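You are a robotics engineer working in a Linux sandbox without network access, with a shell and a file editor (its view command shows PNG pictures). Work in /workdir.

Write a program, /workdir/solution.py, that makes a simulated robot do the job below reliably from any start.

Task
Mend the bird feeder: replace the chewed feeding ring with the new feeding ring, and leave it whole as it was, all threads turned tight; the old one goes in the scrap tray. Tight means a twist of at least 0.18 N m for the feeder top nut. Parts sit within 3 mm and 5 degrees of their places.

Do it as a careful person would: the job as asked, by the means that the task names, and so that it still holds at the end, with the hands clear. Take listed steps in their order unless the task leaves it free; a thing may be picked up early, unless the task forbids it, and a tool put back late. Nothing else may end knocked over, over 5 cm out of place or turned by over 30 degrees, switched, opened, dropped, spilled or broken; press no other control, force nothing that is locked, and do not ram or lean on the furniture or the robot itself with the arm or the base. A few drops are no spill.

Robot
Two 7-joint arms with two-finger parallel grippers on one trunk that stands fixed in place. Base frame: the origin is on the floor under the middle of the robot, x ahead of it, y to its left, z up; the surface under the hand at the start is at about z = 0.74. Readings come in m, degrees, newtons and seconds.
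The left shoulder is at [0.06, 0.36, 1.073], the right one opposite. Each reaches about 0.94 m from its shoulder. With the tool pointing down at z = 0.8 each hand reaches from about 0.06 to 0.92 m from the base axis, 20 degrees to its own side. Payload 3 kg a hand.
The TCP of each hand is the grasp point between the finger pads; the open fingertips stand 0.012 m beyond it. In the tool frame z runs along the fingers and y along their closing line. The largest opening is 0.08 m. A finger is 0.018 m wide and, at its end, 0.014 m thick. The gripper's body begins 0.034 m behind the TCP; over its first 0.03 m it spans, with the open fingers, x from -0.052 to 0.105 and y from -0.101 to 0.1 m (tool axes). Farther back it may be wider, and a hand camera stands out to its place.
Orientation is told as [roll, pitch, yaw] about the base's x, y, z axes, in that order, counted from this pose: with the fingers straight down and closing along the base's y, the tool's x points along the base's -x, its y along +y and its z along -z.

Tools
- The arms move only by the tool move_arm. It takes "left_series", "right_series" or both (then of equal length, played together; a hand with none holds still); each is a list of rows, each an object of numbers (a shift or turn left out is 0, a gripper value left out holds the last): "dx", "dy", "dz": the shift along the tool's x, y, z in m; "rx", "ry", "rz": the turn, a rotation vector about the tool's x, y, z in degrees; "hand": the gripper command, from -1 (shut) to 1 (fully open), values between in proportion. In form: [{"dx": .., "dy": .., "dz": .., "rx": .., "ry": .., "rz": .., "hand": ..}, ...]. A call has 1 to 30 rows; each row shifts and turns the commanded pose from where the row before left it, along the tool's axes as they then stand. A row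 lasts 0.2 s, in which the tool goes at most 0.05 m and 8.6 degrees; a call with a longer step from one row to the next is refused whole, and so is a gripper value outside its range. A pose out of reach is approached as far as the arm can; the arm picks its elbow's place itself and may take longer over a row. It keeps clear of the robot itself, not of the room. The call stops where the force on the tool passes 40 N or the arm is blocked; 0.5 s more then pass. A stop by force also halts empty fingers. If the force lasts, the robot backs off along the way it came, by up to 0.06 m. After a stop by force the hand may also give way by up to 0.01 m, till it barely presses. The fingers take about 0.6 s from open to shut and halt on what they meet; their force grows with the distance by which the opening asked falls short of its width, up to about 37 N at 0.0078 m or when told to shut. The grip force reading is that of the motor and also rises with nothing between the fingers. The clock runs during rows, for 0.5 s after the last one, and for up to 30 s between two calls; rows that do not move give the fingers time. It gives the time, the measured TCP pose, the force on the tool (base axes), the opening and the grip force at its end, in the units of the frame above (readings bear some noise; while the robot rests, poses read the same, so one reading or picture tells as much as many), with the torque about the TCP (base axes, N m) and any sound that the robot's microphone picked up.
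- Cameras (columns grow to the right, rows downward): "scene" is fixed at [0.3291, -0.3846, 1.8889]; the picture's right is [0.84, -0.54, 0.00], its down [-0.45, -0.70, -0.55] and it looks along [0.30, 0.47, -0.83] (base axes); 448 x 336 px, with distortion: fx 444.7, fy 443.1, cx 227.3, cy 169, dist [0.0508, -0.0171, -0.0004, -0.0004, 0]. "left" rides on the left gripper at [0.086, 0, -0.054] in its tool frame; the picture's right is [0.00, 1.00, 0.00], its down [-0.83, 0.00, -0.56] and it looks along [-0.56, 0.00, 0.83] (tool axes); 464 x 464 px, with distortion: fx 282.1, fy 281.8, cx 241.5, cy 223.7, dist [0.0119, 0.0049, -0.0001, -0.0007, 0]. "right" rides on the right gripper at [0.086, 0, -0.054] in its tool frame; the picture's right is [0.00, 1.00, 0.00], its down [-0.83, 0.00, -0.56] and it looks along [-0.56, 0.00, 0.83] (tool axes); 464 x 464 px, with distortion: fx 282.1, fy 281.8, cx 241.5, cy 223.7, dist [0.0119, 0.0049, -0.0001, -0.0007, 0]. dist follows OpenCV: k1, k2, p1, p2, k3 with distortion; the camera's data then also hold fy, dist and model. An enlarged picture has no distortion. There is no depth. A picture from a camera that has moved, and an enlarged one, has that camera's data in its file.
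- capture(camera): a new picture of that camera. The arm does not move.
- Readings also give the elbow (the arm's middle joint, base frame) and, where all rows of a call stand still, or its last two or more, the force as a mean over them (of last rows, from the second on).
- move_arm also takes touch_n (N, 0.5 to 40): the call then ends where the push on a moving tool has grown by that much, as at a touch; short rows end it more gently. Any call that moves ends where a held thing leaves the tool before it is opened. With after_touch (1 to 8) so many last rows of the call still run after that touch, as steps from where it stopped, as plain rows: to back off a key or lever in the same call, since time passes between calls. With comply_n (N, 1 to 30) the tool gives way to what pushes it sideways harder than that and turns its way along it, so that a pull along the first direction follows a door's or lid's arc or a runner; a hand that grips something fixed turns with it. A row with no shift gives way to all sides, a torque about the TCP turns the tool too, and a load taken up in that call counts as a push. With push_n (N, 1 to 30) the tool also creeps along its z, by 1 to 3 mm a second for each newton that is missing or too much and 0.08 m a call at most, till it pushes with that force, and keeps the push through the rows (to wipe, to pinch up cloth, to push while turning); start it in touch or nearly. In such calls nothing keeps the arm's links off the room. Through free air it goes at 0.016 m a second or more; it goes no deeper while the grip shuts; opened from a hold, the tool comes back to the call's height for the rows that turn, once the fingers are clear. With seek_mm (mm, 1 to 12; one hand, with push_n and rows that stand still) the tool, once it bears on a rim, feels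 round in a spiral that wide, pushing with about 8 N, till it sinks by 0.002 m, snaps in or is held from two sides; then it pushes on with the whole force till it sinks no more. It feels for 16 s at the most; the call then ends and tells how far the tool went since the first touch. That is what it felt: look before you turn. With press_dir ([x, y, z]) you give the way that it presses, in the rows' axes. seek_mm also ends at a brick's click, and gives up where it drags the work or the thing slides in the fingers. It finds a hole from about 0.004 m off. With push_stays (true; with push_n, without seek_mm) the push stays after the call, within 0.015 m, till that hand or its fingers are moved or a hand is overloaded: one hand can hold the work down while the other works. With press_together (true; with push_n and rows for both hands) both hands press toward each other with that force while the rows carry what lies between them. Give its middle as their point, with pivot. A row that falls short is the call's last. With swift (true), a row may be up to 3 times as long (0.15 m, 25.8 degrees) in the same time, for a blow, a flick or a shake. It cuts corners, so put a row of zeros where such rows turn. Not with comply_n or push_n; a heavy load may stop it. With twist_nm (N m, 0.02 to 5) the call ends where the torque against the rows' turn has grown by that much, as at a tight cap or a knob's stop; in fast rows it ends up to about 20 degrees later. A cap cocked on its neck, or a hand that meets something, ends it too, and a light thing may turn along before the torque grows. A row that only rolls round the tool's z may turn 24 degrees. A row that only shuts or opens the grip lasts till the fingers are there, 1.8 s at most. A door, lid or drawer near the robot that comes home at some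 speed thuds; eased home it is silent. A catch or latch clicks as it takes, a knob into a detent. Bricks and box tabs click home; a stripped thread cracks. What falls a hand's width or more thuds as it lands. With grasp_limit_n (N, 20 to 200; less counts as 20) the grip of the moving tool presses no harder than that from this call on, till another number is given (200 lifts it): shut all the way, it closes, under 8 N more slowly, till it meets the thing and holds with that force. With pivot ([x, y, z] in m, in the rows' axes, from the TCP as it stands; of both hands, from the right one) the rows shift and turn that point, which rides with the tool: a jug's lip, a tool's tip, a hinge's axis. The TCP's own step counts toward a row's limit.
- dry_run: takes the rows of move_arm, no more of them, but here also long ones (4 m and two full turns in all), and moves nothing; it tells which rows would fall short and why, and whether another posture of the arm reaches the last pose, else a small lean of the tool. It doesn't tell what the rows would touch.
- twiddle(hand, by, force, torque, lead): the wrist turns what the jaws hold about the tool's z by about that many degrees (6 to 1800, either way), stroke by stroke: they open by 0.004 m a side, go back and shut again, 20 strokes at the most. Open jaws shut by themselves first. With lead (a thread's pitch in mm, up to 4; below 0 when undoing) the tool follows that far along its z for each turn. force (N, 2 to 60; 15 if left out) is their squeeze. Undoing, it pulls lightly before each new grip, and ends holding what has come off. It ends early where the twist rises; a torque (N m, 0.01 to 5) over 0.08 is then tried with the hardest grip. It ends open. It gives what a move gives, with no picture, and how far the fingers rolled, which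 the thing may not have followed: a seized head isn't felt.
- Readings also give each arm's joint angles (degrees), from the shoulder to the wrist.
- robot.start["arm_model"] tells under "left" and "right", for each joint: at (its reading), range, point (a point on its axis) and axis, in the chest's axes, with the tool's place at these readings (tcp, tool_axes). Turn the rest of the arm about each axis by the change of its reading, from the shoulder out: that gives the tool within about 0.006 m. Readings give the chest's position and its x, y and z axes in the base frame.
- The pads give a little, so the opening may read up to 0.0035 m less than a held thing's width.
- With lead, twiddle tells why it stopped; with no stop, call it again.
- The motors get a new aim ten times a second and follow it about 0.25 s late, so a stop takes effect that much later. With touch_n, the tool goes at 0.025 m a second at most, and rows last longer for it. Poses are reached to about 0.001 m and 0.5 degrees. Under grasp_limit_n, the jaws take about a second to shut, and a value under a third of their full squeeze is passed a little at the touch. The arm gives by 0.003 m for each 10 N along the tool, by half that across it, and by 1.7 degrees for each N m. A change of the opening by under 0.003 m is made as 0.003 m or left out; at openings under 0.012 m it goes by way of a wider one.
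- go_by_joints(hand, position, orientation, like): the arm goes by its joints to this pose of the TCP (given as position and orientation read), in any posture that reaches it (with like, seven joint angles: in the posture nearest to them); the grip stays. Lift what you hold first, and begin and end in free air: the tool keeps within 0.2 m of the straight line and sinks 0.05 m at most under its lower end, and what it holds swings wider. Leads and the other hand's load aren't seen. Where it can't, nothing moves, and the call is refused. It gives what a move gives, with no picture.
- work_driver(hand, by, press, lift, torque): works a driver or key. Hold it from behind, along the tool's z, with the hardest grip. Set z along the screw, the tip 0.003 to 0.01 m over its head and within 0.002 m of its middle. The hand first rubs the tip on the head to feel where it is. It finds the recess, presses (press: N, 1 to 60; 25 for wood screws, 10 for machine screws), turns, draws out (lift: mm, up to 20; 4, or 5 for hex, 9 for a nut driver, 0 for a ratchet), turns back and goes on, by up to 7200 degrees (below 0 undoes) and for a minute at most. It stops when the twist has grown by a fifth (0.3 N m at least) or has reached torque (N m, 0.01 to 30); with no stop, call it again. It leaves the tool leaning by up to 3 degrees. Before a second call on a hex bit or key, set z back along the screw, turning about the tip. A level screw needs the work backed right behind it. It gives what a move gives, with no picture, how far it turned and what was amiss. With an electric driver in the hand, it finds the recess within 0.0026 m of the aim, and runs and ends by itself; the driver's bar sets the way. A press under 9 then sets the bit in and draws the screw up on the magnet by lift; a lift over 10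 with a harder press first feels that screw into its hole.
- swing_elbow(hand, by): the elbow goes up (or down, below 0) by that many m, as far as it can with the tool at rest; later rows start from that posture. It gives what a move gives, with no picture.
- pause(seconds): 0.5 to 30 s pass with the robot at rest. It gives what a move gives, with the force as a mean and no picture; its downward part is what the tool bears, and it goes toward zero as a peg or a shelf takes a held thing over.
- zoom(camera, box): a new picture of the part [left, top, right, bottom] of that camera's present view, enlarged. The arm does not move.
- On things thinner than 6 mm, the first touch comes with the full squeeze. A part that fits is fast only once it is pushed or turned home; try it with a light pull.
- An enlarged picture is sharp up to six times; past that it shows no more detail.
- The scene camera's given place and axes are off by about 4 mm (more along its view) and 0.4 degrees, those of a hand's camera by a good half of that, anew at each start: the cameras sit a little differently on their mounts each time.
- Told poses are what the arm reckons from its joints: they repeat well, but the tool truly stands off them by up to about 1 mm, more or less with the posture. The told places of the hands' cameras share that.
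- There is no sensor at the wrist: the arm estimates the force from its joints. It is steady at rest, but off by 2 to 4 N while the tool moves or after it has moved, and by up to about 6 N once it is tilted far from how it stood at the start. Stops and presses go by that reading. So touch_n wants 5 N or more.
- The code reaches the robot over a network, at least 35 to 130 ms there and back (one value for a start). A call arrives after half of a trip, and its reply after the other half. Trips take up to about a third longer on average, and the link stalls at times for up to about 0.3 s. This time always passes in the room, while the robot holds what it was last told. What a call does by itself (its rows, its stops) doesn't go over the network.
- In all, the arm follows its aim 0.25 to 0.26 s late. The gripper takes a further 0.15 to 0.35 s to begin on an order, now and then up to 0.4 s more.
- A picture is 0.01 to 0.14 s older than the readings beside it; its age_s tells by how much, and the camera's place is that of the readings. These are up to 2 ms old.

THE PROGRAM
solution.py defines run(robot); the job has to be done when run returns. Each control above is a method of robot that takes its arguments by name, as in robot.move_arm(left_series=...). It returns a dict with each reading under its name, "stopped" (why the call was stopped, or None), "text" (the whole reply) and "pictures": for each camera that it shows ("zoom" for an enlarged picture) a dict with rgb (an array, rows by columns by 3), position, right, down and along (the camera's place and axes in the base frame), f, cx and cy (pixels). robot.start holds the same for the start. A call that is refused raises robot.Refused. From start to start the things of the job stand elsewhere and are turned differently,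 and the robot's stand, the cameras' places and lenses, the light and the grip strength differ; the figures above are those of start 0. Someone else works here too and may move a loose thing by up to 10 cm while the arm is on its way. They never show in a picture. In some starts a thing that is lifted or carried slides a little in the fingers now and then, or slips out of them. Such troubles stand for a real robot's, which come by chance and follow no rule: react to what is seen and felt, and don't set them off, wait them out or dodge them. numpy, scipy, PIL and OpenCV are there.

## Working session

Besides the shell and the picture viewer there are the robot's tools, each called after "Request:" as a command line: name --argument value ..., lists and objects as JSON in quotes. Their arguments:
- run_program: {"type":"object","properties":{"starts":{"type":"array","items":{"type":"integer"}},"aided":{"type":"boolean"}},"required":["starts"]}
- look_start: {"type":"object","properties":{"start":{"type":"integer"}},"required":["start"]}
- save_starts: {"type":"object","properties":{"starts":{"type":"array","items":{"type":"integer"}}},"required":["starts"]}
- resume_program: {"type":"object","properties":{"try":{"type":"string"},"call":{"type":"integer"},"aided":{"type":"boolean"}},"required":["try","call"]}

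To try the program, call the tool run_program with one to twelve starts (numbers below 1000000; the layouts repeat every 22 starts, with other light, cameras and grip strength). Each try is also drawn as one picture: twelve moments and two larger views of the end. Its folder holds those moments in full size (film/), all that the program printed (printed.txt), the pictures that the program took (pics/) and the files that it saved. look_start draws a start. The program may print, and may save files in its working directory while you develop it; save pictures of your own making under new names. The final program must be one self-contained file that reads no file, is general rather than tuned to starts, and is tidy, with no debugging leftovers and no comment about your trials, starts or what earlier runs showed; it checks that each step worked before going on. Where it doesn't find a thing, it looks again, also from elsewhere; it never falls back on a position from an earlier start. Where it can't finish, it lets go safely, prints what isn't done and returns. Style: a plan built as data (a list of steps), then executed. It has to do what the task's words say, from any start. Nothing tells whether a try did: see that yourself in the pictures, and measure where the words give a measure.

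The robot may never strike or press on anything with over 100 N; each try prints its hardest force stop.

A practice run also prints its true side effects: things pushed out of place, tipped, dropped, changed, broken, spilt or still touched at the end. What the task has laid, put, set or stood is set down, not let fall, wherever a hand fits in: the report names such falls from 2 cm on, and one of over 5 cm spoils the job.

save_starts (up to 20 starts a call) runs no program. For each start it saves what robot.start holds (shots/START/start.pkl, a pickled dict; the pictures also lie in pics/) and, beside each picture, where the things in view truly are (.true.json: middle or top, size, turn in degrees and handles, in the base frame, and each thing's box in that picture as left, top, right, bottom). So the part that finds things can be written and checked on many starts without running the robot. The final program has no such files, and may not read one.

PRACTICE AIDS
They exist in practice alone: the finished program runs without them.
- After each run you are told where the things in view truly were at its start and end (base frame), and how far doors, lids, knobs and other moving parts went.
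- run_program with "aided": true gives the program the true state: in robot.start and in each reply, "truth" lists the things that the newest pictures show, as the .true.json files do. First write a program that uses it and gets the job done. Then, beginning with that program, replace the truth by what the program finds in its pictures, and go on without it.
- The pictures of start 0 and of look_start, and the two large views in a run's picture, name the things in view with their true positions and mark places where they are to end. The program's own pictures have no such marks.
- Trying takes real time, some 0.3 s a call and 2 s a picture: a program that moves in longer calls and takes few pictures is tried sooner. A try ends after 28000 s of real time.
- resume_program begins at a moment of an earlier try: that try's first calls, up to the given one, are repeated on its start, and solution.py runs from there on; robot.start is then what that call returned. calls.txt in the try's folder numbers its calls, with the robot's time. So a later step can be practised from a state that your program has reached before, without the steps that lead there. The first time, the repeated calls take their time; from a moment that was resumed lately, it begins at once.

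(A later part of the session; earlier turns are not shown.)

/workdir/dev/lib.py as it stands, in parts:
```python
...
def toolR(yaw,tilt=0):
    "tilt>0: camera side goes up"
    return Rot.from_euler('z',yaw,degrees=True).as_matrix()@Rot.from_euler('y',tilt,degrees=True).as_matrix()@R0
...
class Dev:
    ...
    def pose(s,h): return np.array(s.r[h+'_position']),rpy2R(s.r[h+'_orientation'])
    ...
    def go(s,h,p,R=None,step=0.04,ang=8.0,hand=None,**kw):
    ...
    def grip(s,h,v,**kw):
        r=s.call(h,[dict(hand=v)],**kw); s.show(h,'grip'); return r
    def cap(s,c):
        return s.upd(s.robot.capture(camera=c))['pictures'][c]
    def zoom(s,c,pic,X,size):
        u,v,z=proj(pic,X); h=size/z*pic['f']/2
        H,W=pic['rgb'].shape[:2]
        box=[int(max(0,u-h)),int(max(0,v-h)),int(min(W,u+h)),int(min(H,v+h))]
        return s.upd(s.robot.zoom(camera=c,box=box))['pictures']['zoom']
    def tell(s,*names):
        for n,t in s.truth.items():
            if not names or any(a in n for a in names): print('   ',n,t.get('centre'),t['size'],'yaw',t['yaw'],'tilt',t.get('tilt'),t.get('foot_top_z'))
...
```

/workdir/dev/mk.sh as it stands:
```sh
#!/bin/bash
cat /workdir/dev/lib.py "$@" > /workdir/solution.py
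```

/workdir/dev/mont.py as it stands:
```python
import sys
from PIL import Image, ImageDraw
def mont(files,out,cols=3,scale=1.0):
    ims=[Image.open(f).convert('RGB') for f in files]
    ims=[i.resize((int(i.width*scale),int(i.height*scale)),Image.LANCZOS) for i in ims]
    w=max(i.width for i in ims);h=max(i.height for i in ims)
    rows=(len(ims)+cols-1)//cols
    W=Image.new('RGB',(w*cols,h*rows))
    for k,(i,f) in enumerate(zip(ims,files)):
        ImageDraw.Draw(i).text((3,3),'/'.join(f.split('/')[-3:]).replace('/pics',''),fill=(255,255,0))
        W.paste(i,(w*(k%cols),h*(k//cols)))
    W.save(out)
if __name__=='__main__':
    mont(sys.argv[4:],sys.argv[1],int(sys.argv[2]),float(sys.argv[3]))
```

View /workdir/dev/m.png

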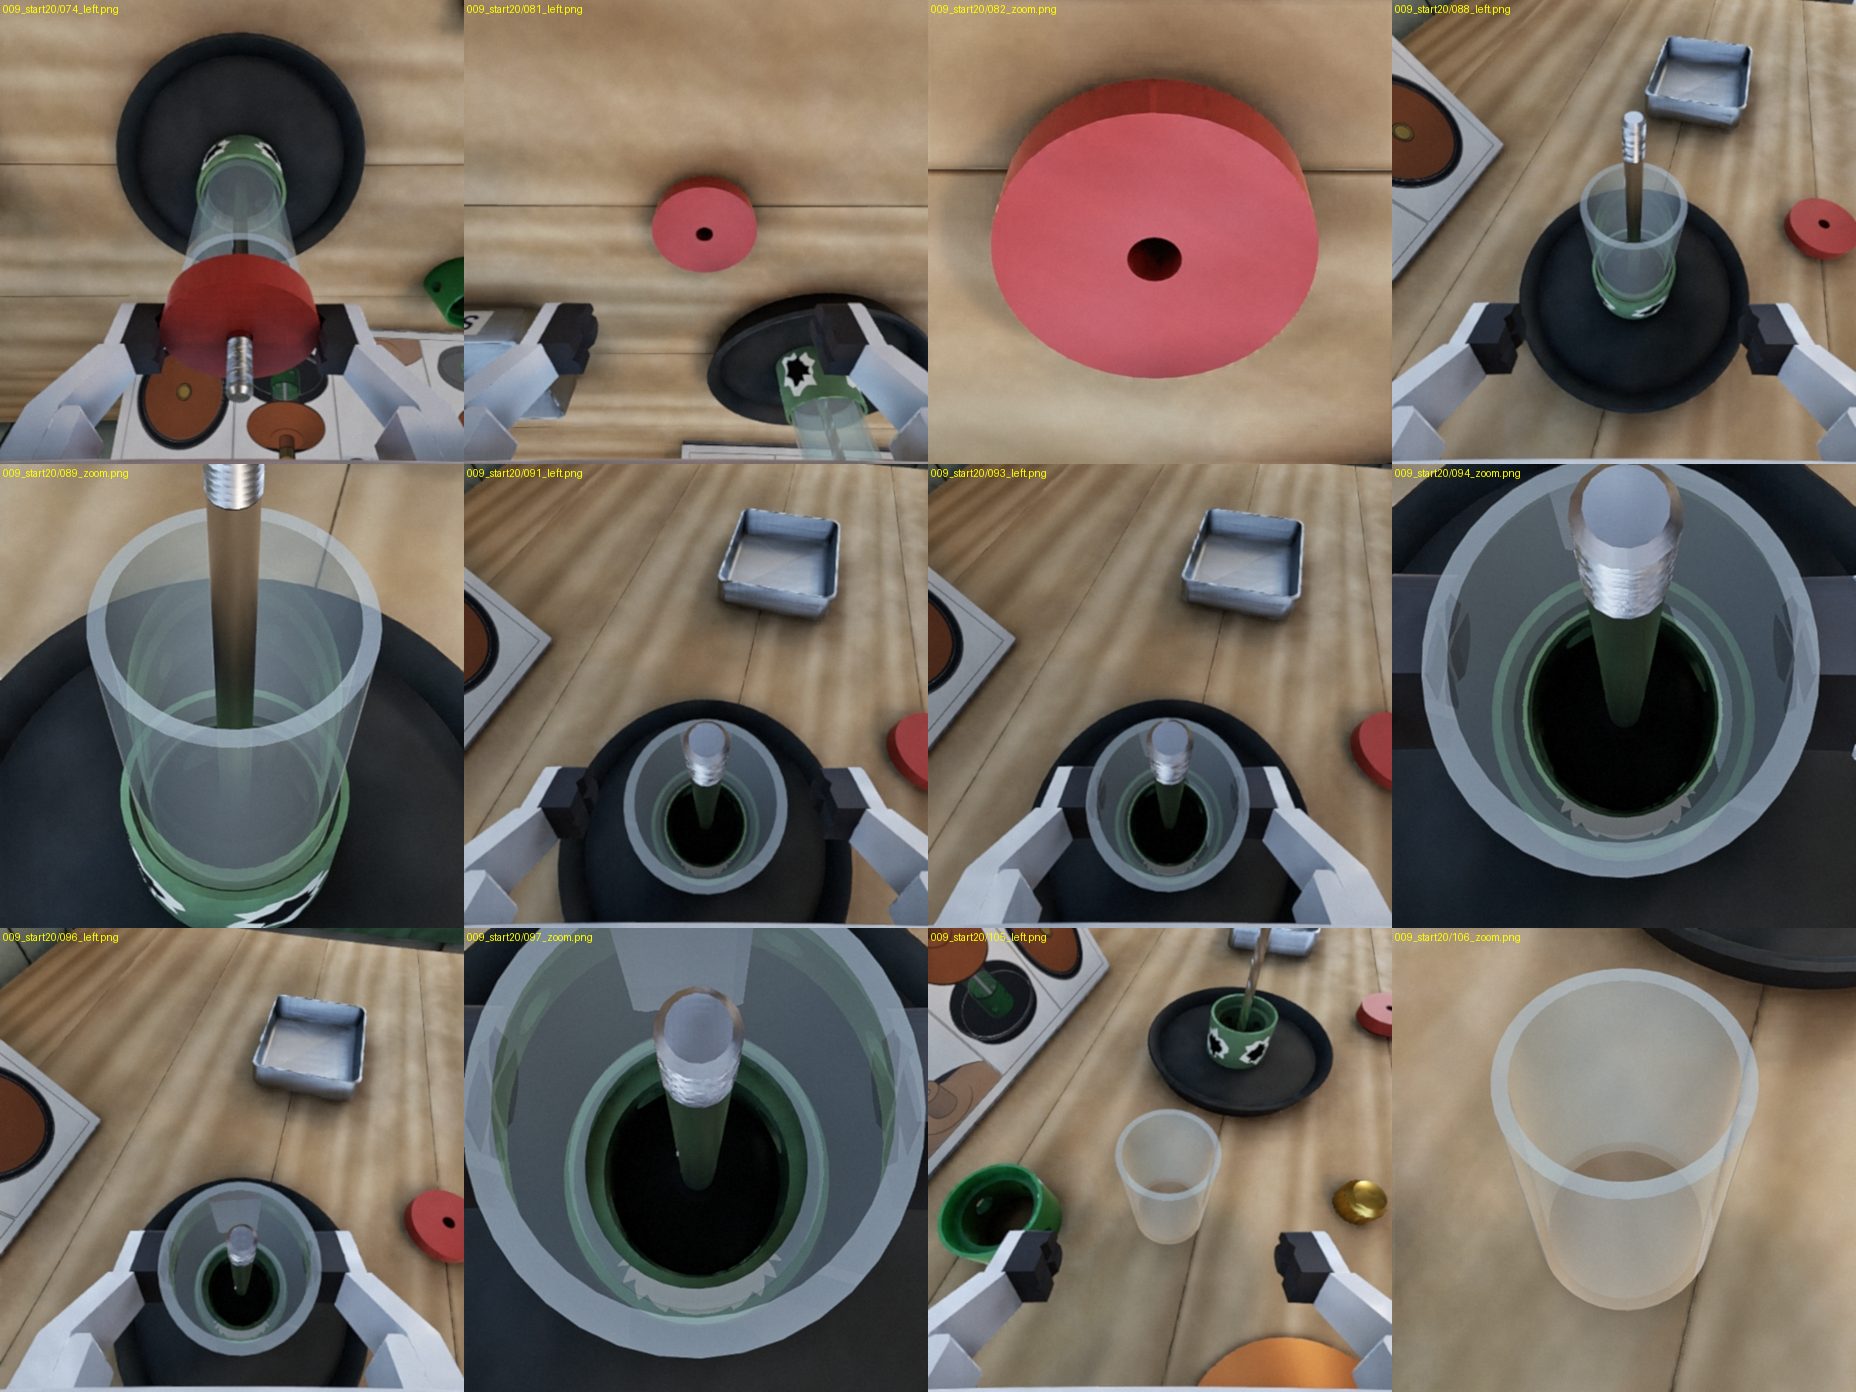

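```bash
cd /workdir; cat > dev/e7.py <<'EOF'
def run(robot):
    d=Dev(robot); h='left'
    d.cap(h)
    c=np.array([0.661,0.087,0]); Z=lambda z:np.array([0,0,z])
    yaw=125
    R=toolR(yaw,65); back=np.array([np.cos(np.radians(yaw)),np.sin(np.radians(yaw)),0])
    d.go(h,c+back*0.05+Z(0.96),R)
    d.go(h,c+back*0.04+Z(0.87),R); p=d.cap(h); d.zoom(h,p,c+Z(0.77),0.09)
    d.go(h,c+back*0.004+Z(0.82),R,step=0.01); p=d.cap(h)
    d.go(h,c+back*0.004+Z(0.795),R,step=0.01); p=d.cap(h)
    d.go(h,c+back*0.004+Z(0.77),R,step=0.002,touch_n=5); p=d.cap(h); d.tell('dish','chew')
    z=d.pose(h)[0][2]+0.003
    d.go(h,c+back*0.004+Z(z),R,step=0.002)
    d.grip(h,-1); p=d.cap(h); d.zoom(h,p,c+Z(0.78),0.08); d.tell('dish','chew')
    d.go(h,c+back*0.004+Z(0.80),R,step=0.002); p=d.cap(h); d.zoom(h,p,c+Z(0.78),0.08); d.tell('dish','chew')
    d.go(h,c+back*0.004+Z(0.96),R,step=0.02); p=d.cap(h)
    d.go(h,c+back*0.08+Z(0.96),R,step=0.02); p=d.cap(h); d.zoom(h,p,c+Z(0.75),0.1)
    p=d.cap('scene');d.zoom('scene',p,c+Z(0.76),0.19)
EOF
dev/mk.sh dev/e7.py; tail -1 runs/009_start20/calls.txt
```

```text
92 314.8 s move_arm
```

Request:
resume_program --try "runs/009_start20" --call 92 --aided true

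```text
start 20: the program ran to its end; ended at 333 s after 25 calls; force stops 0; side effects: feeder ring old is still touched; picture: runs/010_start20/film.png
truly, at the start (base frame, m): bird feeder dish middle [0.665, 0.083, 0.821], turned -114.0 degrees; new feeding ring middle [0.775, 0.295, 0.758], turned -99.0 degrees; seed tube middle [0.665, 0.083, 0.816], turned -114.0 degrees; feeder roof middle [0.665, 0.083, 0.868], turned -114.0 degrees; feeder top nut middle [0.665, 0.083, 0.902], turned -114.0 degrees; chewed feeding ring middle [0.665, 0.083, 0.766], turned -114.0 degrees; feeder scrap top [0.65, -0.18, 0.744], turned -90.0 degrees; scrap tray middle [0.65, -0.18, 0.755], turned -90.0 degrees; bird feeder leaflet middle [0.945, 0.178, 0.873], turned -93.0 degrees
truly, at the end (base frame, m): bird feeder dish middle [0.661, 0.087, 0.821], turned -46.0 degrees; new feeding ring middle [0.775, 0.295, 0.758], turned -99.0 degrees; seed tube middle [0.681, 0.257, 0.78], turned -46.0 degrees; tube collar middle [0.52, 0.0, 0.749], turned -44.0 degrees; feeder roof middle [0.579, 0.38, 0.762], turned -45.0 degrees; feeder top nut middle [0.557, 0.22, 0.752], turned 17.0 degrees; chewed feeding ring middle [0.618, 0.149, 0.941], turned -46.0 degrees; feeder scrap top [0.65, -0.18, 0.744], turned -90.0 degrees; scrap tray middle [0.65, -0.18, 0.755], turned -90.0 degrees; bird feeder leaflet middle [0.945, 0.178, 0.873], turned -93.0 degrees
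-2.0] T [-0.38, -0.21, -0.04] w 0.08 0.0 q [39.5, 14.6, -23.5, 128.7, 119.7, 43.7, 39.3] 
go [0.6381 0.1198 0.87  ] t=317.6 left [0.638, 0.1196, 0.8709] [0.2, 64.9, 125.0] F [0.5, 0.4, -0.9] T [-0.18, -0.17, -0.21] w 0.08 0.0 q [38.7, 27.9, -22.9, 125.0, 128.1, 51.1, 32.7] 
go [0.6587 0.0903 0.82  ] t=319.7 left [0.6573, 0.0903, 0.8193] [0.3, 64.8, 125.1] F [0.6, 0.5, -1.6] T [-0.3, -0.06, -0.2] w 0.08 0.0 q [38.1, 38.0, -20.0, 117.0, 133.0, 51.8, 31.1] 
go [0.6587 0.0903 0.795 ] t=320.9 left [0.6589, 0.0905, 0.7948] [0.2, 64.9, 125.5] F [0.4, 1.4, -2.0] T [-0.36, -0.15, -0.12] w 0.08 0.0 q [38.4, 41.8, -20.5, 115.3, 135.5, 53.4, 30.0] 
go [0.6587 0.0903 0.77  ] t=323.5 left [0.6594, 0.0899, 0.7823] [0.2, 64.8, 125.5] F [1.1, -0.4, -1.7] T [-0.42, -0.05, -0.05] w 0.08 0.1 q [38.0, 43.5, -19.9, 114.3, 136.2, 53.8, 29.3] STOP:stopped in row 9 (left hand): the force on the tool changed by as much as was asked; the commanded pose now lies on the row's line, as far along as the tool got
    bird feeder dish [0.661, 0.087, 0.821] [0.166, 0.17, 0.161] yaw -46.0 tilt 0 [0.74, 0.901]
    chewed feeding ring [0.661, 0.087, 0.766] [0.055, 0.055, 0.036] yaw -46.0 tilt 0 [0.748, 0.784]
go [0.6587 0.0903 0.7853] t=324.5 left [0.6585, 0.0909, 0.785] [0.3, 65.3, 125.1] F [0.4, -0.2, -1.2] T [-0.22, -0.05, -0.2] w 0.08 0.0 q [37.7, 43.1, -20.0, 114.8, 135.6, 54.6, 29.2] 
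grip t=326.4 left [0.6586, 0.091, 0.7852] [-0.5, 65.3, 124.4] F [0.6, 0.5, -1.6] T [-0.26, -0.19, -0.39] w 0.0554 41.1 q [37.7, 43.1, -20.0, 114.8, 135.8, 54.6, 28.8] 
    bird feeder dish [0.661, 0.087, 0.821] [0.166, 0.17, 0.161] yaw -46.0 tilt 0 [0.74, 0.901]
    chewed feeding ring [0.662, 0.087, 0.766] [0.055, 0.055, 0.036] yaw -47.0 tilt 0 [0.748, 0.784]
go [0.6587 0.0903 0.8   ] t=328.6 left [0.6588, 0.0905, 0.7997] [-0.5, 65.3, 124.4] F [0.5, 0.6, -2.1] T [-0.17, 0.02, -0.37] w 0.0554 41.0 q [37.9, 41.1, -20.1, 115.7, 134.8, 53.7, 29.6] 
    bird feeder dish [0.661, 0.087, 0.821] [0.166, 0.17, 0.161] yaw -46.0 tilt 0 [0.74, 0.901]
    chewed feeding ring [0.662, 0.087, 0.78] [0.055, 0.055, 0.036] yaw -47.0 tilt 0 [0.762, 0.799]
go [0.6587 0.0903 0.96  ] t=331.3 left [0.6593, 0.0894, 0.9607] [0.6, 64.9, 125.5] F [0.8, 0.1, -1.5] T [-0.25, -0.15, -0.25] w 0.0554 40.5 q [41.4, 20.0, -22.4, 121.1, 120.6, 41.5, 43.4] 
go [0.6151 0.1525 0.96  ] t=332.7 left [0.6151, 0.153, 0.9603] [0.6, 64.8, 125.5] F [1.4, 0.6, -1.4] T [-0.21, -0.06, -0.23] w 0.0554 41.4 q [38.2, 11.3, -24.6, 133.0, 117.2, 45.0, 39.0]
```

```bash
cd /workdir; R=$(ls -d runs/* | tail -1); cut -c1-200 $R/printed.txt | head -12; python3 dev/mont.py dev/m.png 4 1 $(ls $R/pics/*.png | tail -n 12)
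```

```text
go [0.6323 0.128  0.96  ] t=316.5 left [0.6325, 0.1286, 0.9603] [-0.8, 65.3, 124.3] F [0.9, -0.1, -2.0] T [-0.38, -0.21, -0.04] w 0.08 0.0 q [39.5, 14.6, -23.5, 128.7, 119.7, 43.7, 39.3] 
go [0.6381 0.1198 0.87  ] t=317.6 left [0.638, 0.1196, 0.8709] [0.2, 64.9, 125.0] F [0.5, 0.4, -0.9] T [-0.18, -0.17, -0.21] w 0.08 0.0 q [38.7, 27.9, -22.9, 125.0, 128.1, 51.1, 32.7] 
go [0.6587 0.0903 0.82  ] t=319.7 left [0.6573, 0.0903, 0.8193] [0.3, 64.8, 125.1] F [0.6, 0.5, -1.6] T [-0.3, -0.06, -0.2] w 0.08 0.0 q [38.1, 38.0, -20.0, 117.0, 133.0, 51.8, 31.1] 
go [0.6587 0.0903 0.795 ] t=320.9 left [0.6589, 0.0905, 0.7948] [0.2, 64.9, 125.5] F [0.4, 1.4, -2.0] T [-0.36, -0.15, -0.12] w 0.08 0.0 q [38.4, 41.8, -20.5, 115.3, 135.5, 53.4, 30.0] 
go [0.6587 0.0903 0.77  ] t=323.5 left [0.6594, 0.0899, 0.7823] [0.2, 64.8, 125.5] F [1.1, -0.4, -1.7] T [-0.42, -0.05, -0.05] w 0.08 0.1 q [38.0, 43.5, -19.9, 114.3, 136.2, 53.8, 29.3] STOP:stopped i
    bird feeder dish [0.661, 0.087, 0.821] [0.166, 0.17, 0.161] yaw -46.0 tilt 0 [0.74, 0.901]
    chewed feeding ring [0.661, 0.087, 0.766] [0.055, 0.055, 0.036] yaw -46.0 tilt 0 [0.748, 0.784]
go [0.6587 0.0903 0.7853] t=324.5 left [0.6585, 0.0909, 0.785] [0.3, 65.3, 125.1] F [0.4, -0.2, -1.2] T [-0.22, -0.05, -0.2] w 0.08 0.0 q [37.7, 43.1, -20.0, 114.8, 135.6, 54.6, 29.2] 
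grip t=326.4 left [0.6586, 0.091, 0.7852] [-0.5, 65.3, 124.4] F [0.6, 0.5, -1.6] T [-0.26, -0.19, -0.39] w 0.0554 41.1 q [37.7, 43.1, -20.0, 114.8, 135.8, 54.6, 28.8] 
    bird feeder dish [0.661, 0.087, 0.821] [0.166, 0.17, 0.161] yaw -46.0 tilt 0 [0.74, 0.901]
    chewed feeding ring [0.662, 0.087, 0.766] [0.055, 0.055, 0.036] yaw -47.0 tilt 0 [0.748, 0.784]
go [0.6587 0.0903 0.8   ] t=328.6 left [0.6588, 0.0905, 0.7997] [-0.5, 65.3, 124.4] F [0.5, 0.6, -2.1] T [-0.17, 0.02, -0.37] w 0.0554 41.0 q [37.9, 41.1, -20.1, 115.7, 134.8, 53.7, 29.6] 
```

View /workdir/dev/m.png

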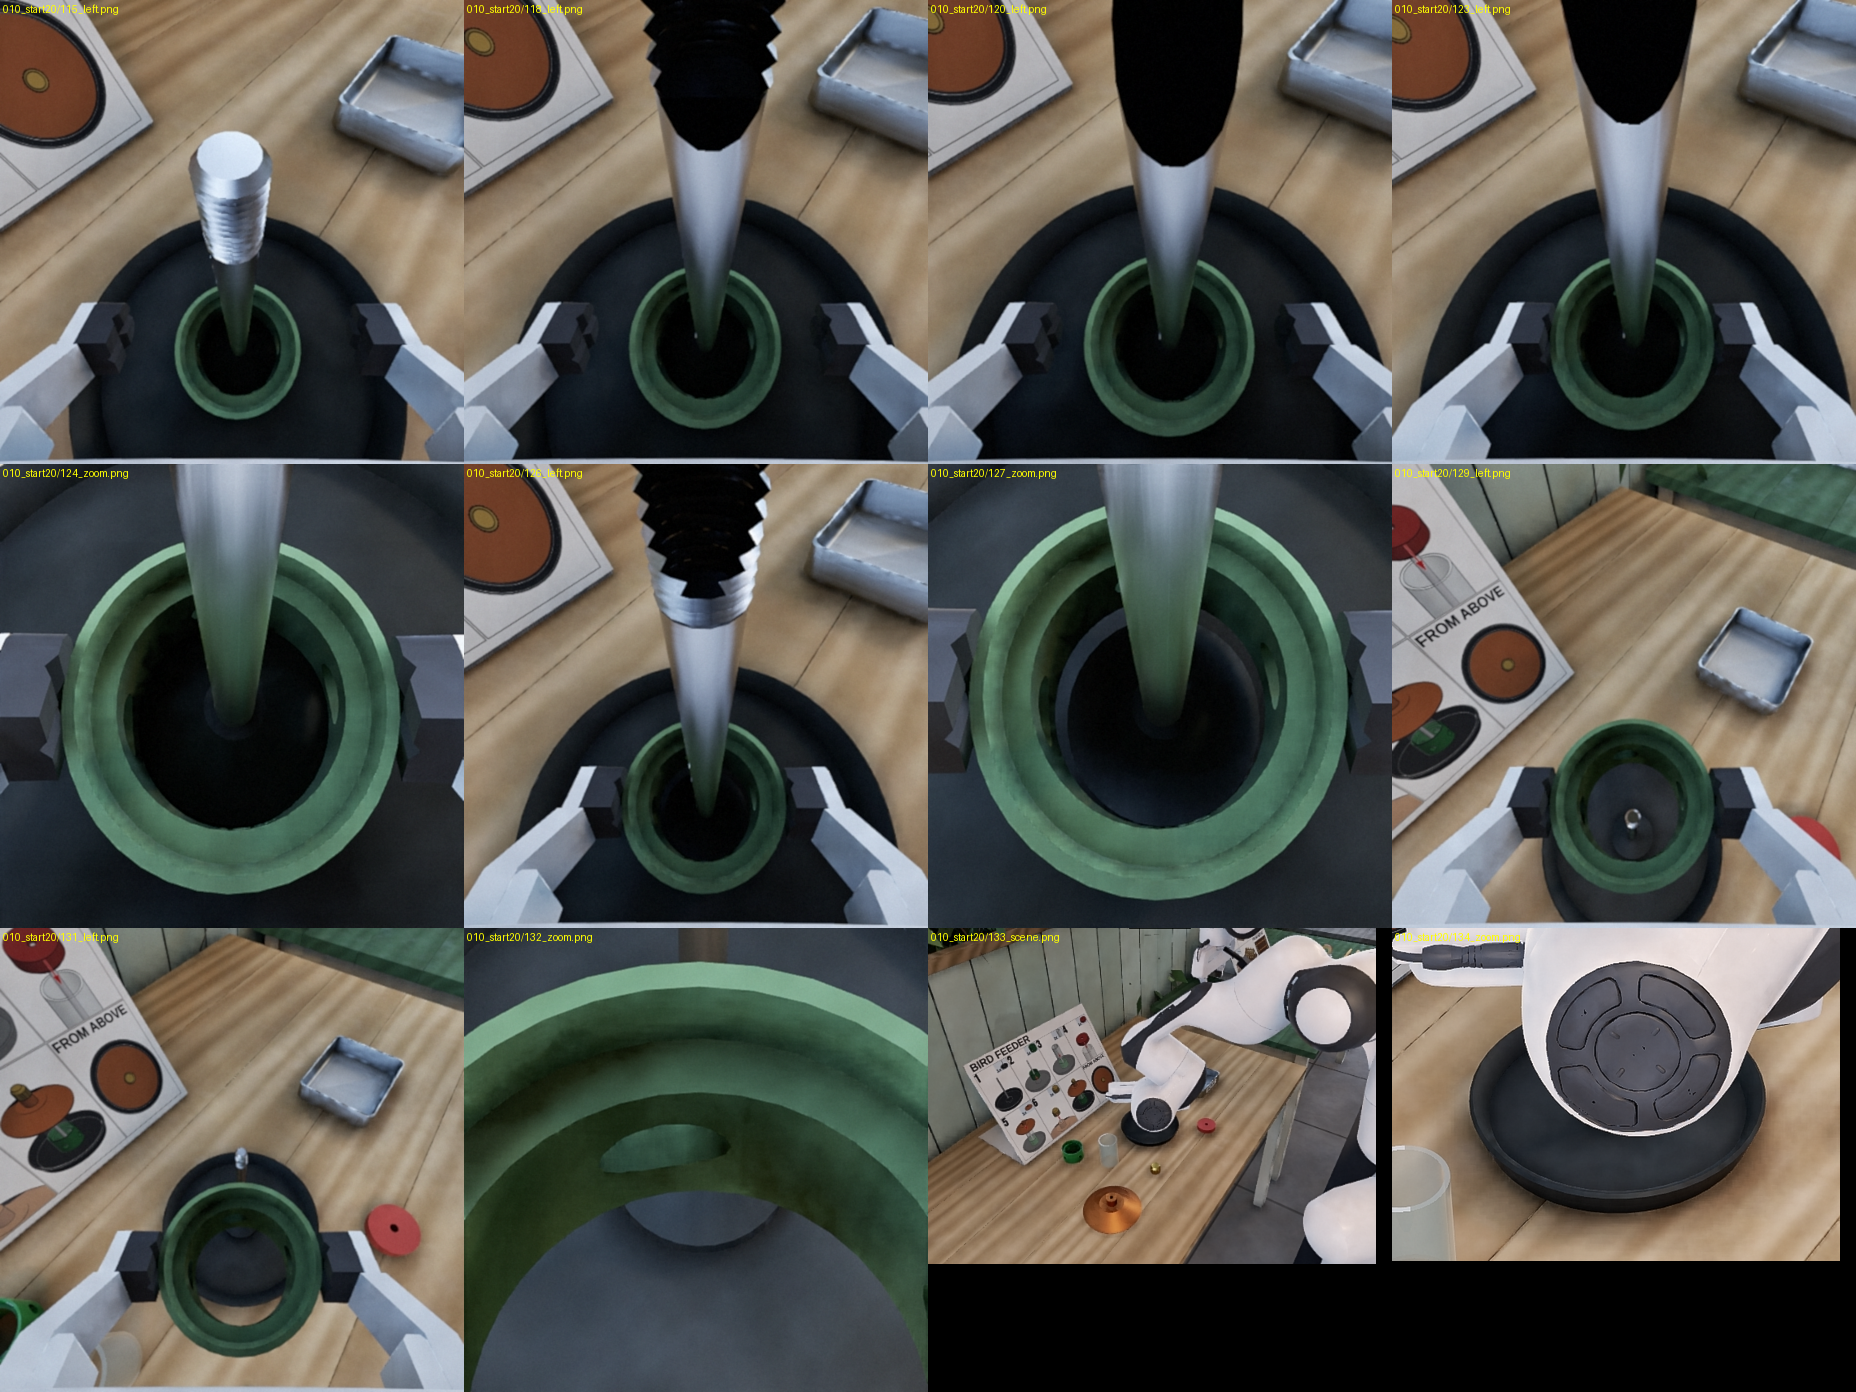

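```bash
cd /workdir; cat > dev/e8.py <<'EOF'
def run(robot):
    d=Dev(robot); h='left'
    d.cap(h)
    c=np.array([0.661,0.087,0]); Z=lambda z:np.array([0,0,z])
    def RB(yaw): return toolR(yaw,65),np.array([np.cos(np.radians(yaw)),np.sin(np.radians(yaw)),0])
    R,back=RB(100)
    k=np.array([0.50,0.09,0])
    d.go(h,k+Z(0.96),R); d.go(h,k+Z(0.79)); d.go(h,k+Z(0.77),step=0.003,touch_n=5); d.grip(h,1)
    d.go(h,k+Z(0.96))
    d.go(h,c+back*0.12+Z(0.96)); d.go(h,c+back*0.1+Z(0.86)); p=d.cap(h); d.zoom(h,p,c+Z(0.75),0.09); d.zoom(h,p,c+Z(0.895),0.03)
    d.go(h,c+back*0.1+Z(0.96))
    k=np.array([0.775,0.295,0])
    d.go(h,k+back*0.04+Z(0.96)); d.go(h,k+back*0.04+Z(0.82)); p=d.cap(h); d.zoom(h,p,k+Z(0.76),0.08)
    d.go(h,k+back*0.003+Z(0.79)); d.go(h,k+back*0.003+Z(0.7755),step=0.005); d.grip(h,-1)
    d.go(h,k+back*0.003+Z(0.96)); d.tell('new')
    d.go(h,c+back*0.003+Z(0.95)); p=d.cap(h); d.zoom(h,p,c+Z(0.92),0.07)
    d.go(h,c+back*0.003+Z(0.88),step=0.02); p=d.cap(h)
    d.go(h,c+back*0.003+Z(0.81),step=0.02); p=d.cap(h); d.zoom(h,p,c+Z(0.79),0.07)
    d.go(h,c+back*0.003+Z(0.77),step=0.002,touch_n=5); d.cap(h); d.tell('new','dish'); d.grip(h,1); d.cap(h); d.tell('new','dish')
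    d.go(h,c+back*0.01+Z(0.83)); d.go(h,c+back*0.03+Z(0.99))
EOF
dev/mk.sh dev/e8.py; tail -1 runs/010_start20/calls.txt
```

```text
117 332.9 s zoom
```

Request:
resume_program --try "runs/010_start20" --call 117 --aided true

```text
start 20: the program ran to its end; ended at 365 s after 34 calls; force stops 0; side effects: none; picture: runs/011_start20/film.png
truly, at the start (base frame, m): bird feeder dish middle [0.665, 0.083, 0.821], turned -114.0 degrees; new feeding ring middle [0.775, 0.295, 0.758], turned -99.0 degrees; seed tube middle [0.665, 0.083, 0.816], turned -114.0 degrees; feeder roof middle [0.665, 0.083, 0.868], turned -114.0 degrees; feeder top nut middle [0.665, 0.083, 0.902], turned -114.0 degrees; chewed feeding ring middle [0.665, 0.083, 0.766], turned -114.0 degrees; feeder scrap top [0.65, -0.18, 0.744], turned -90.0 degrees; scrap tray middle [0.65, -0.18, 0.755], turned -90.0 degrees; bird feeder leaflet middle [0.945, 0.178, 0.873], turned -93.0 degrees
truly, at the end (base frame, m): bird feeder dish middle [0.661, 0.087, 0.821], turned -46.0 degrees; new feeding ring middle [0.661, 0.086, 0.766], turned -102.0 degrees; seed tube middle [0.681, 0.258, 0.78], turned -46.0 degrees; tube collar middle [0.52, 0.0, 0.749], turned -44.0 degrees; feeder roof middle [0.579, 0.38, 0.762], turned -45.0 degrees; feeder top nut middle [0.557, 0.22, 0.752], turned 17.0 degrees; chewed feeding ring middle [0.501, 0.084, 0.758], turned -75.0 degrees; feeder scrap top [0.65, -0.18, 0.744], turned -90.0 degrees; bird feeder leaflet middle [0.945, 0.178, 0.873], turned -93.0 degrees; scrap tray middle [0.65, -0.18, 0.755], turned -90.0 degrees
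 -26.0, 79.0, 93.7, 83.5, 43.6] 
go [0.7745 0.298  0.7755] t=349.6 left [0.7747, 0.2969, 0.7753] [-0.8, 64.9, 99.4] F [1.8, -0.1, -1.1] T [-0.23, 0.06, -0.14] w 0.08 0.1 q [9.7, 64.4, -25.2, 77.7, 94.1, 83.0, 43.0] 
grip t=351.3 left [0.7745, 0.2971, 0.7754] [-0.8, 64.8, 99.4] F [1.4, -0.1, -2.3] T [-0.3, 0.02, -0.11] w 0.0558 40.6 q [9.7, 64.3, -25.2, 77.7, 94.0, 83.0, 43.0] 
go [0.7745 0.298  0.96  ] t=353.0 left [0.7742, 0.299, 0.9601] [-0.8, 64.9, 99.5] F [1.1, 0.6, -2.2] T [-0.22, -0.11, -0.35] w 0.0558 41.1 q [13.8, 43.9, -30.2, 87.4, 87.0, 86.2, 53.1] 
    new feeding ring [0.775, 0.297, 0.943] [0.055, 0.055, 0.036] yaw -99.0 tilt 0 [0.925, 0.961]
go [0.6605 0.09   0.95  ] t=354.7 left [0.6609, 0.0903, 0.9497] [-0.9, 64.8, 99.4] F [3.2, 1.4, -2.0] T [-0.34, 0.14, -0.45] w 0.0554 39.6 q [35.8, 26.9, -25.1, 114.0, 96.4, 64.4, 46.9] 
go [0.6605 0.09   0.88  ] t=356.2 left [0.6608, 0.0889, 0.8805] [-0.9, 64.9, 99.3] F [2.0, 0.8, -1.8] T [-0.33, -0.05, -0.21] w 0.0554 39.6 q [33.2, 35.0, -22.2, 111.8, 101.1, 65.6, 40.7] 
go [0.6605 0.09   0.81  ] t=357.6 left [0.6598, 0.09, 0.8096] [-0.9, 64.9, 99.4] F [1.6, -0.1, -1.1] T [-0.24, -0.06, -0.23] w 0.0554 39.4 q [31.5, 44.1, -20.5, 108.1, 105.7, 67.2, 35.2] 
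go [0.6605 0.09   0.77  ] t=361.2 left [0.6593, 0.0907, 0.7854] [-0.9, 64.7, 99.4] F [0.8, -0.5, 1.0] T [0.24, -0.13, -0.22] w 0.0554 39.4 q [30.5, 47.2, -19.5, 106.4, 106.7, 67.2, 33.7] STOP:stopped in row 15 (left hand): the force on the tool changed by as much as was asked; the commanded pose now lies on the row's line, as far along as the tool got
    bird feeder dish [0.661, 0.087, 0.821] [0.166, 0.17, 0.161] yaw -46.0 tilt 0 [0.74, 0.901]
    new feeding ring [0.661, 0.086, 0.768] [0.055, 0.055, 0.036] yaw -103.0 tilt 0 [0.75, 0.786]
grip t=362.6 left [0.6595, 0.0909, 0.7852] [-0.9, 64.7, 99.4] F [2.4, 0.5, -3.0] T [-0.52, -0.05, -0.37] w 0.08 0.0 q [30.5, 47.2, -19.5, 106.4, 106.6, 67.2, 33.7] 
    bird feeder dish [0.661, 0.087, 0.821] [0.166, 0.17, 0.161] yaw -46.0 tilt 0 [0.74, 0.901]
    new feeding ring [0.661, 0.086, 0.766] [0.055, 0.055, 0.036] yaw -102.0 tilt 0 [0.748, 0.784]
go [0.6593 0.0968 0.83  ] t=363.6 left [0.6593, 0.0965, 0.8304] [-0.8, 64.6, 99.5] F [1.3, 0.7, -2.7] T [-0.51, -0.1, -0.49] w 0.08 0.1 q [30.9, 40.8, -20.4, 109.9, 103.5, 66.4, 36.5] 
go [0.6558 0.1165 0.99  ] t=365.1 left [0.6561, 0.1181, 0.9895] [-0.8, 64.6, 99.5] F [1.3, 0.1, -2.6] T [-0.44, 0.04, -0.37] w 0.08 0.0 q [33.5, 20.7, -25.3, 116.5, 90.8, 64.6, 50.0]
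```

```bash
cd /workdir; R=$(ls -d runs/* | tail -1); python3 dev/mont.py dev/m.png 4 1 $(ls $R/pics/*.png | tail -n 12)
```

```text
(no output)
```

View /workdir/dev/m.png

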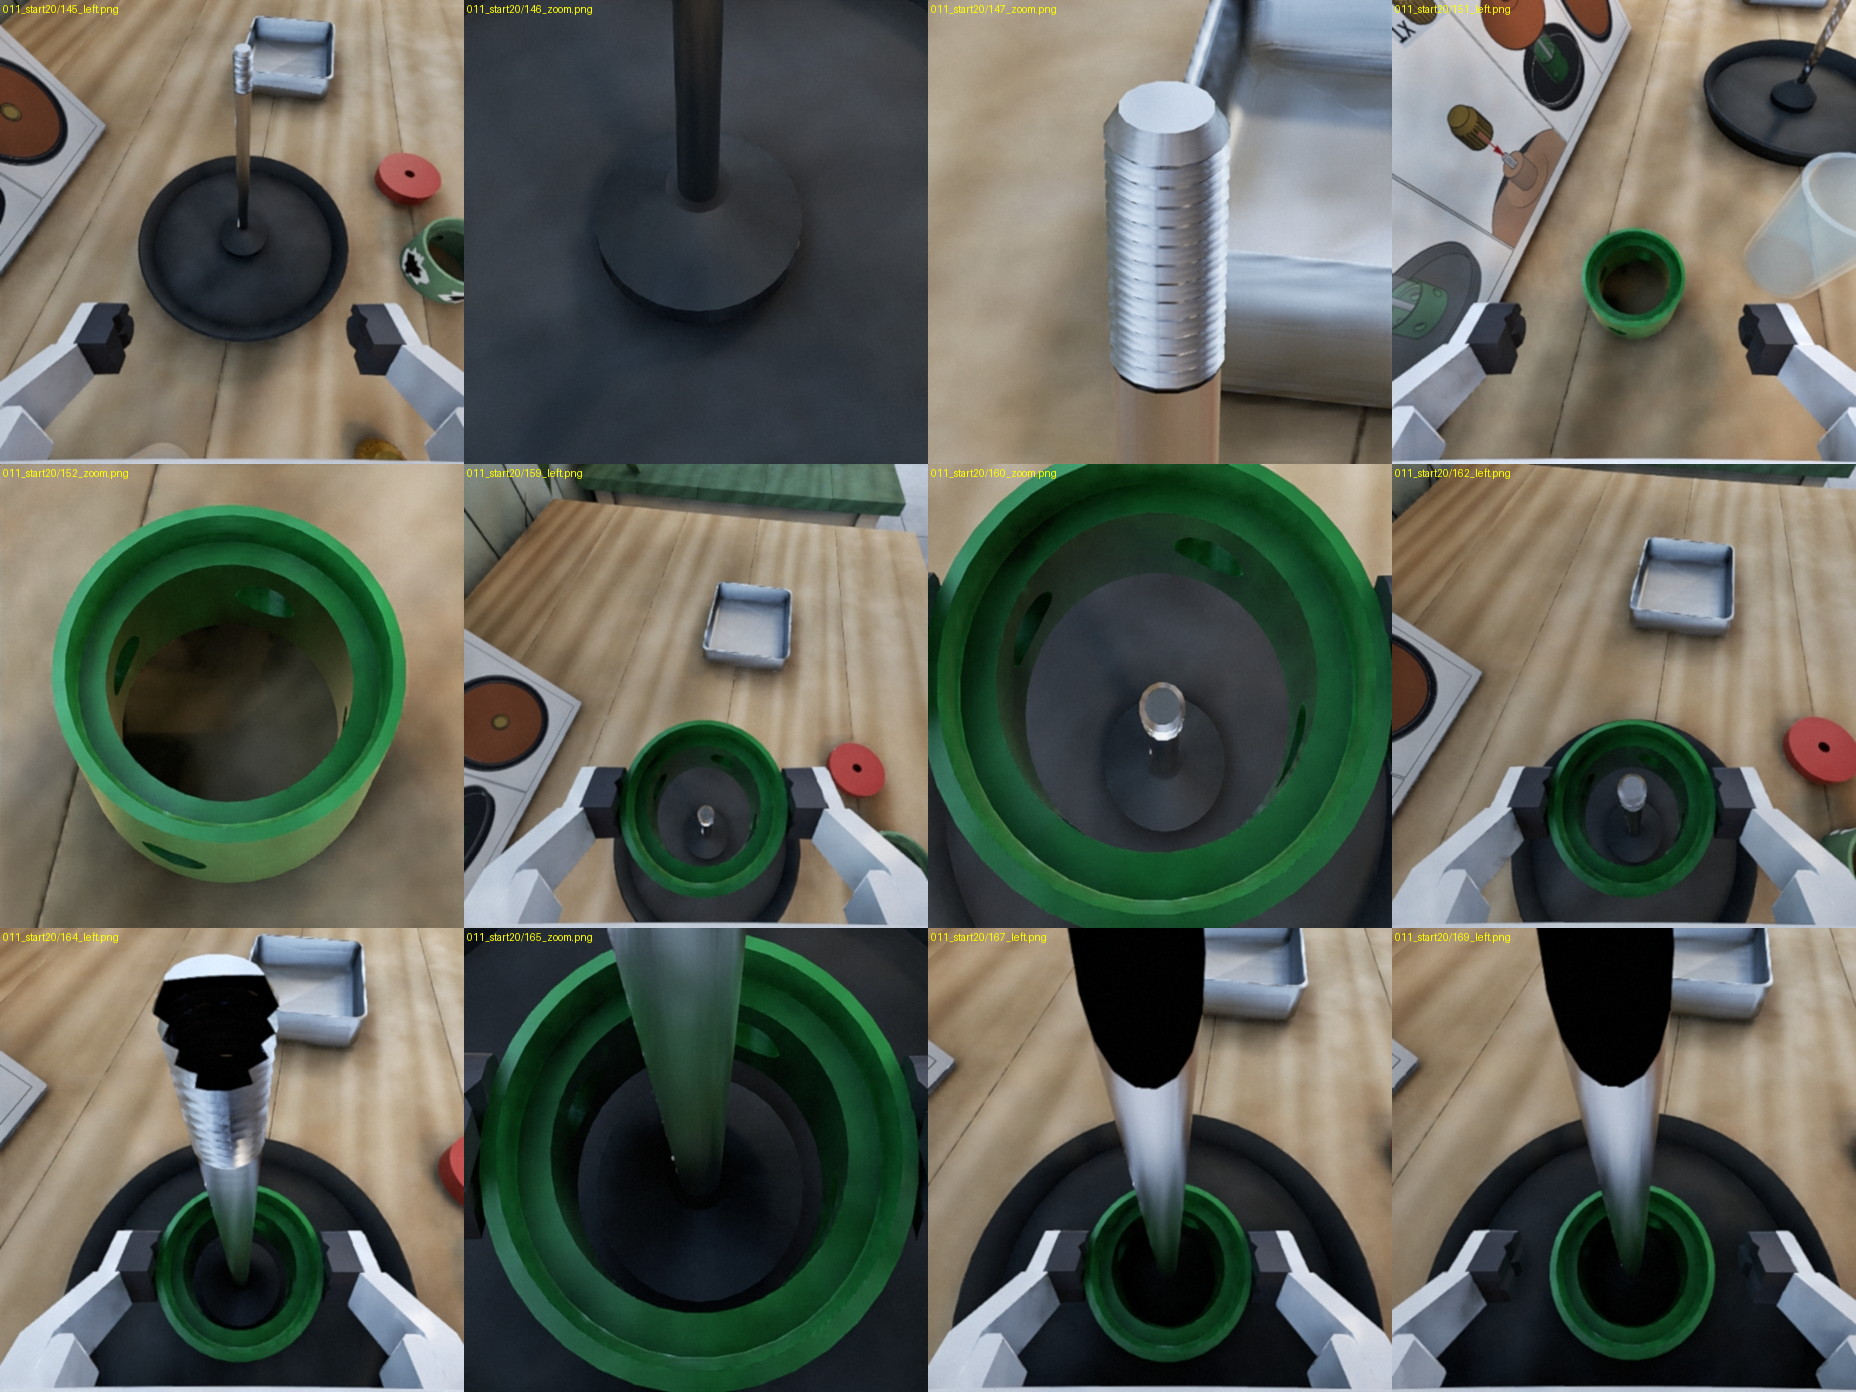

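```bash
cd /workdir; cat > dev/e9.py <<'EOF'
def run(robot):
    d=Dev(robot); h='left'
    d.cap(h)
    c=np.array([0.661,0.0868,0]); Z=lambda z:np.array([0,0,z])
    def RB(yaw): return toolR(yaw,65),np.array([np.cos(np.radians(yaw)),np.sin(np.radians(yaw)),0])
    def fine(p,R):
        d.go(h,p,R)
    R,back=RB(100)
    k=np.array([0.681,0.258,0])
    d.go(h,k+back*0.04+Z(0.99),R); d.go(h,k+Z(0.84)); d.go(h,k+Z(0.809),R,step=0.01); d.grip(h,-1)
    off=d.pose(h)[0]-k; off[2]=0; R=d.pose(h)[1]
    d.go(h,k+Z(0.99),R); d.go(h,c+off+Z(0.99),R); d.go(h,c+off+Z(0.865),R,step=0.02); p=d.cap(h); d.zoom(h,p,c+Z(0.8),0.06); d.tell('seed','new')
    d.go(h,c+off+Z(0.835),R,step=0.002,touch_n=5); d.cap(h); d.tell('seed'); d.grip(h,1); d.cap(h); d.tell('seed')
    d.go(h,c+back*0.02+Z(1.0),R)
    R=toolR(0)
    for k,zg,zs,nm in [([0.52,0,0],0.761,0.871,'collar'),([0.579,0.38,0],0.7785,0.8845,'roof'),([0.557,0.22,0],0.755,0.905,'nut')]:
        k=np.array(k)
        d.go(h,k+Z(1.0),R); d.go(h,k+Z(zg+0.03),R); d.go(h,k+Z(zg),R,step=0.01); d.grip(h,-1)
        off=d.pose(h)[0]-k; off[1:]=0
        d.go(h,k+Z(0.98),R); d.go(h,c+off+Z(0.98),R); p=d.cap(h); d.go(h,c+off+Z(zs+0.06),R);  d.cap(h); d.tell(nm,'dish')
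        d.go(h,c+off+Z(zs-0.01),R,step=0.003,touch_n=5); d.cap(h); d.tell(nm,'dish')
        if nm!='nut':
            d.grip(h,1); d.go(h,c+Z(0.98),R); d.tell(nm)
EOF
dev/mk.sh dev/e9.py; tail -1 runs/011_start20/calls.txt
```

```text
151 365.1 s move_arm
```

Request:
resume_program --try "runs/011_start20" --call 151 --aided true

```text
start 20: the program ran to its end; ended at 436 s after 52 calls; force stops 0; side effects: feeder nut is still touched; picture: runs/012_start20/film.png
truly, at the start (base frame, m): bird feeder dish middle [0.665, 0.083, 0.821], turned -114.0 degrees; new feeding ring middle [0.775, 0.295, 0.758], turned -99.0 degrees; seed tube middle [0.665, 0.083, 0.816], turned -114.0 degrees; feeder roof middle [0.665, 0.083, 0.868], turned -114.0 degrees; feeder top nut middle [0.665, 0.083, 0.902], turned -114.0 degrees; chewed feeding ring middle [0.665, 0.083, 0.766], turned -114.0 degrees; feeder scrap top [0.65, -0.18, 0.744], turned -90.0 degrees; scrap tray middle [0.65, -0.18, 0.755], turned -90.0 degrees; bird feeder leaflet middle [0.945, 0.178, 0.873], turned -93.0 degrees
truly, at the end (base frame, m): bird feeder dish middle [0.661, 0.087, 0.821], turned -46.0 degrees; new feeding ring middle [0.662, 0.087, 0.766], turned -99.0 degrees; seed tube middle [0.661, 0.087, 0.816], turned -44.0 degrees; feeder roof middle [0.661, 0.087, 0.868], turned -45.0 degrees; feeder top nut middle [0.661, 0.087, 0.909], turned 17.0 degrees; chewed feeding ring middle [0.5, 0.088, 0.758], turned -71.0 degrees; feeder scrap top [0.65, -0.18, 0.744], turned -90.0 degrees; bird feeder leaflet middle [0.945, 0.178, 0.873], turned -93.0 degrees; scrap tray middle [0.65, -0.18, 0.755], turned -90.0 degrees
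01]
    feeder roof [0.661, 0.086, 0.868] [0.137, 0.137, 0.044] yaw -45.0 tilt 0 [0.846, 0.89]
grip t=419.5 left [0.66, 0.0862, 0.8899] [0.0, 0.1, 0.1] F [0.0, 0.0, 0.0] T [-0.06, 0.0, -0.04] w 0.08 0.1 q [47.4, 34.4, -25.8, 101.2, 19.1, 48.8, 12.9] 
go [0.661  0.0868 0.98  ] t=420.8 left [0.661, 0.0876, 0.9803] [0.0, 0.1, 0.1] F [-0.3, -0.2, -1.0] T [-0.06, -0.05, -0.17] w 0.08 0.1 q [48.4, 27.0, -27.7, 98.3, 14.4, 58.3, 15.7] 
    feeder roof [0.661, 0.086, 0.868] [0.137, 0.137, 0.044] yaw -45.0 tilt 0 [0.846, 0.89]
go [0.557 0.22  1.   ] t=422.4 left [0.5572, 0.2192, 0.9987] [-0.1, -0.1, 0.0] F [0.6, 0.8, -0.9] T [-0.12, -0.02, 0.07] w 0.08 0.1 q [48.9, -0.3, -33.1, 130.3, -0.1, 49.9, 15.9] 
go [0.557 0.22  0.785] t=424.3 left [0.5563, 0.2211, 0.7853] [0.0, 0.1, 0.1] F [0.6, -0.6, -0.6] T [0.05, -0.01, -0.13] w 0.08 0.1 q [41.0, 28.5, -22.1, 131.8, 26.6, 23.8, -3.1] 
go [0.557 0.22  0.755] t=425.6 left [0.5573, 0.2189, 0.7558] [0.0, 0.1, 0.1] F [0.6, -0.3, -0.5] T [-0.1, 0.05, -0.07] w 0.08 0.0 q [38.4, 33.0, -18.7, 129.9, 29.2, 21.0, -5.0] 
grip t=427.0 left [0.5572, 0.2191, 0.7554] [0.0, 0.1, 0.1] F [0.6, -0.4, -0.5] T [-0.1, 0.06, -0.07] w 0.0257 40.7 q [38.4, 33.0, -18.7, 129.9, 29.3, 21.0, -5.0] 
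go [0.557 0.22  0.98 ] t=428.7 left [0.5565, 0.2208, 0.9798] [0.0, -0.1, -0.4] F [-0.6, -0.2, -1.8] T [-0.03, -0.04, -0.01] w 0.0257 41.3 q [49.0, 1.5, -33.4, 131.6, 1.1, 47.1, 14.5] 
go [0.6612 0.0868 0.98  ] t=430.3 left [0.6616, 0.0865, 0.9801] [0.0, 0.1, 0.2] F [0.0, -0.4, -0.9] T [-0.18, -0.04, -0.03] w 0.0257 40.7 q [49.9, 27.6, -29.6, 97.9, 15.5, 58.7, 15.2] 
go [0.6612 0.0868 0.965 ] t=431.1 left [0.661, 0.087, 0.9649] [0.1, 0.1, 0.2] F [0.7, 1.0, -0.7] T [-0.17, 0.06, -0.04] w 0.0257 40.9 q [49.6, 28.5, -29.0, 98.9, 16.0, 56.9, 14.8] 
    bird feeder dish [0.661, 0.087, 0.821] [0.166, 0.17, 0.161] yaw -46.0 tilt 0 [0.74, 0.901]
    feeder top nut [0.661, 0.087, 0.962] [0.028, 0.028, 0.024] yaw 18.0 tilt 0 [0.95, 0.974]
go [0.6612 0.0868 0.895 ] t=435.7 left [0.6614, 0.087, 0.9124] [0.0, 0.1, -0.4] F [0.5, -0.3, 0.2] T [-0.09, 0.15, 0.02] w 0.0257 41.0 q [48.0, 32.6, -26.8, 100.6, 18.1, 51.3, 13.0] STOP:stopped in row 20 (left hand): the force on the tool changed by as much as was asked; the commanded pose now lies on the row's line, as far along as the tool got
    bird feeder dish [0.661, 0.087, 0.821] [0.166, 0.17, 0.161] yaw -46.0 tilt 0 [0.74, 0.901]
    feeder top nut [0.661, 0.087, 0.909] [0.028, 0.028, 0.024] yaw 17.0 tilt 0 [0.897, 0.921]
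```

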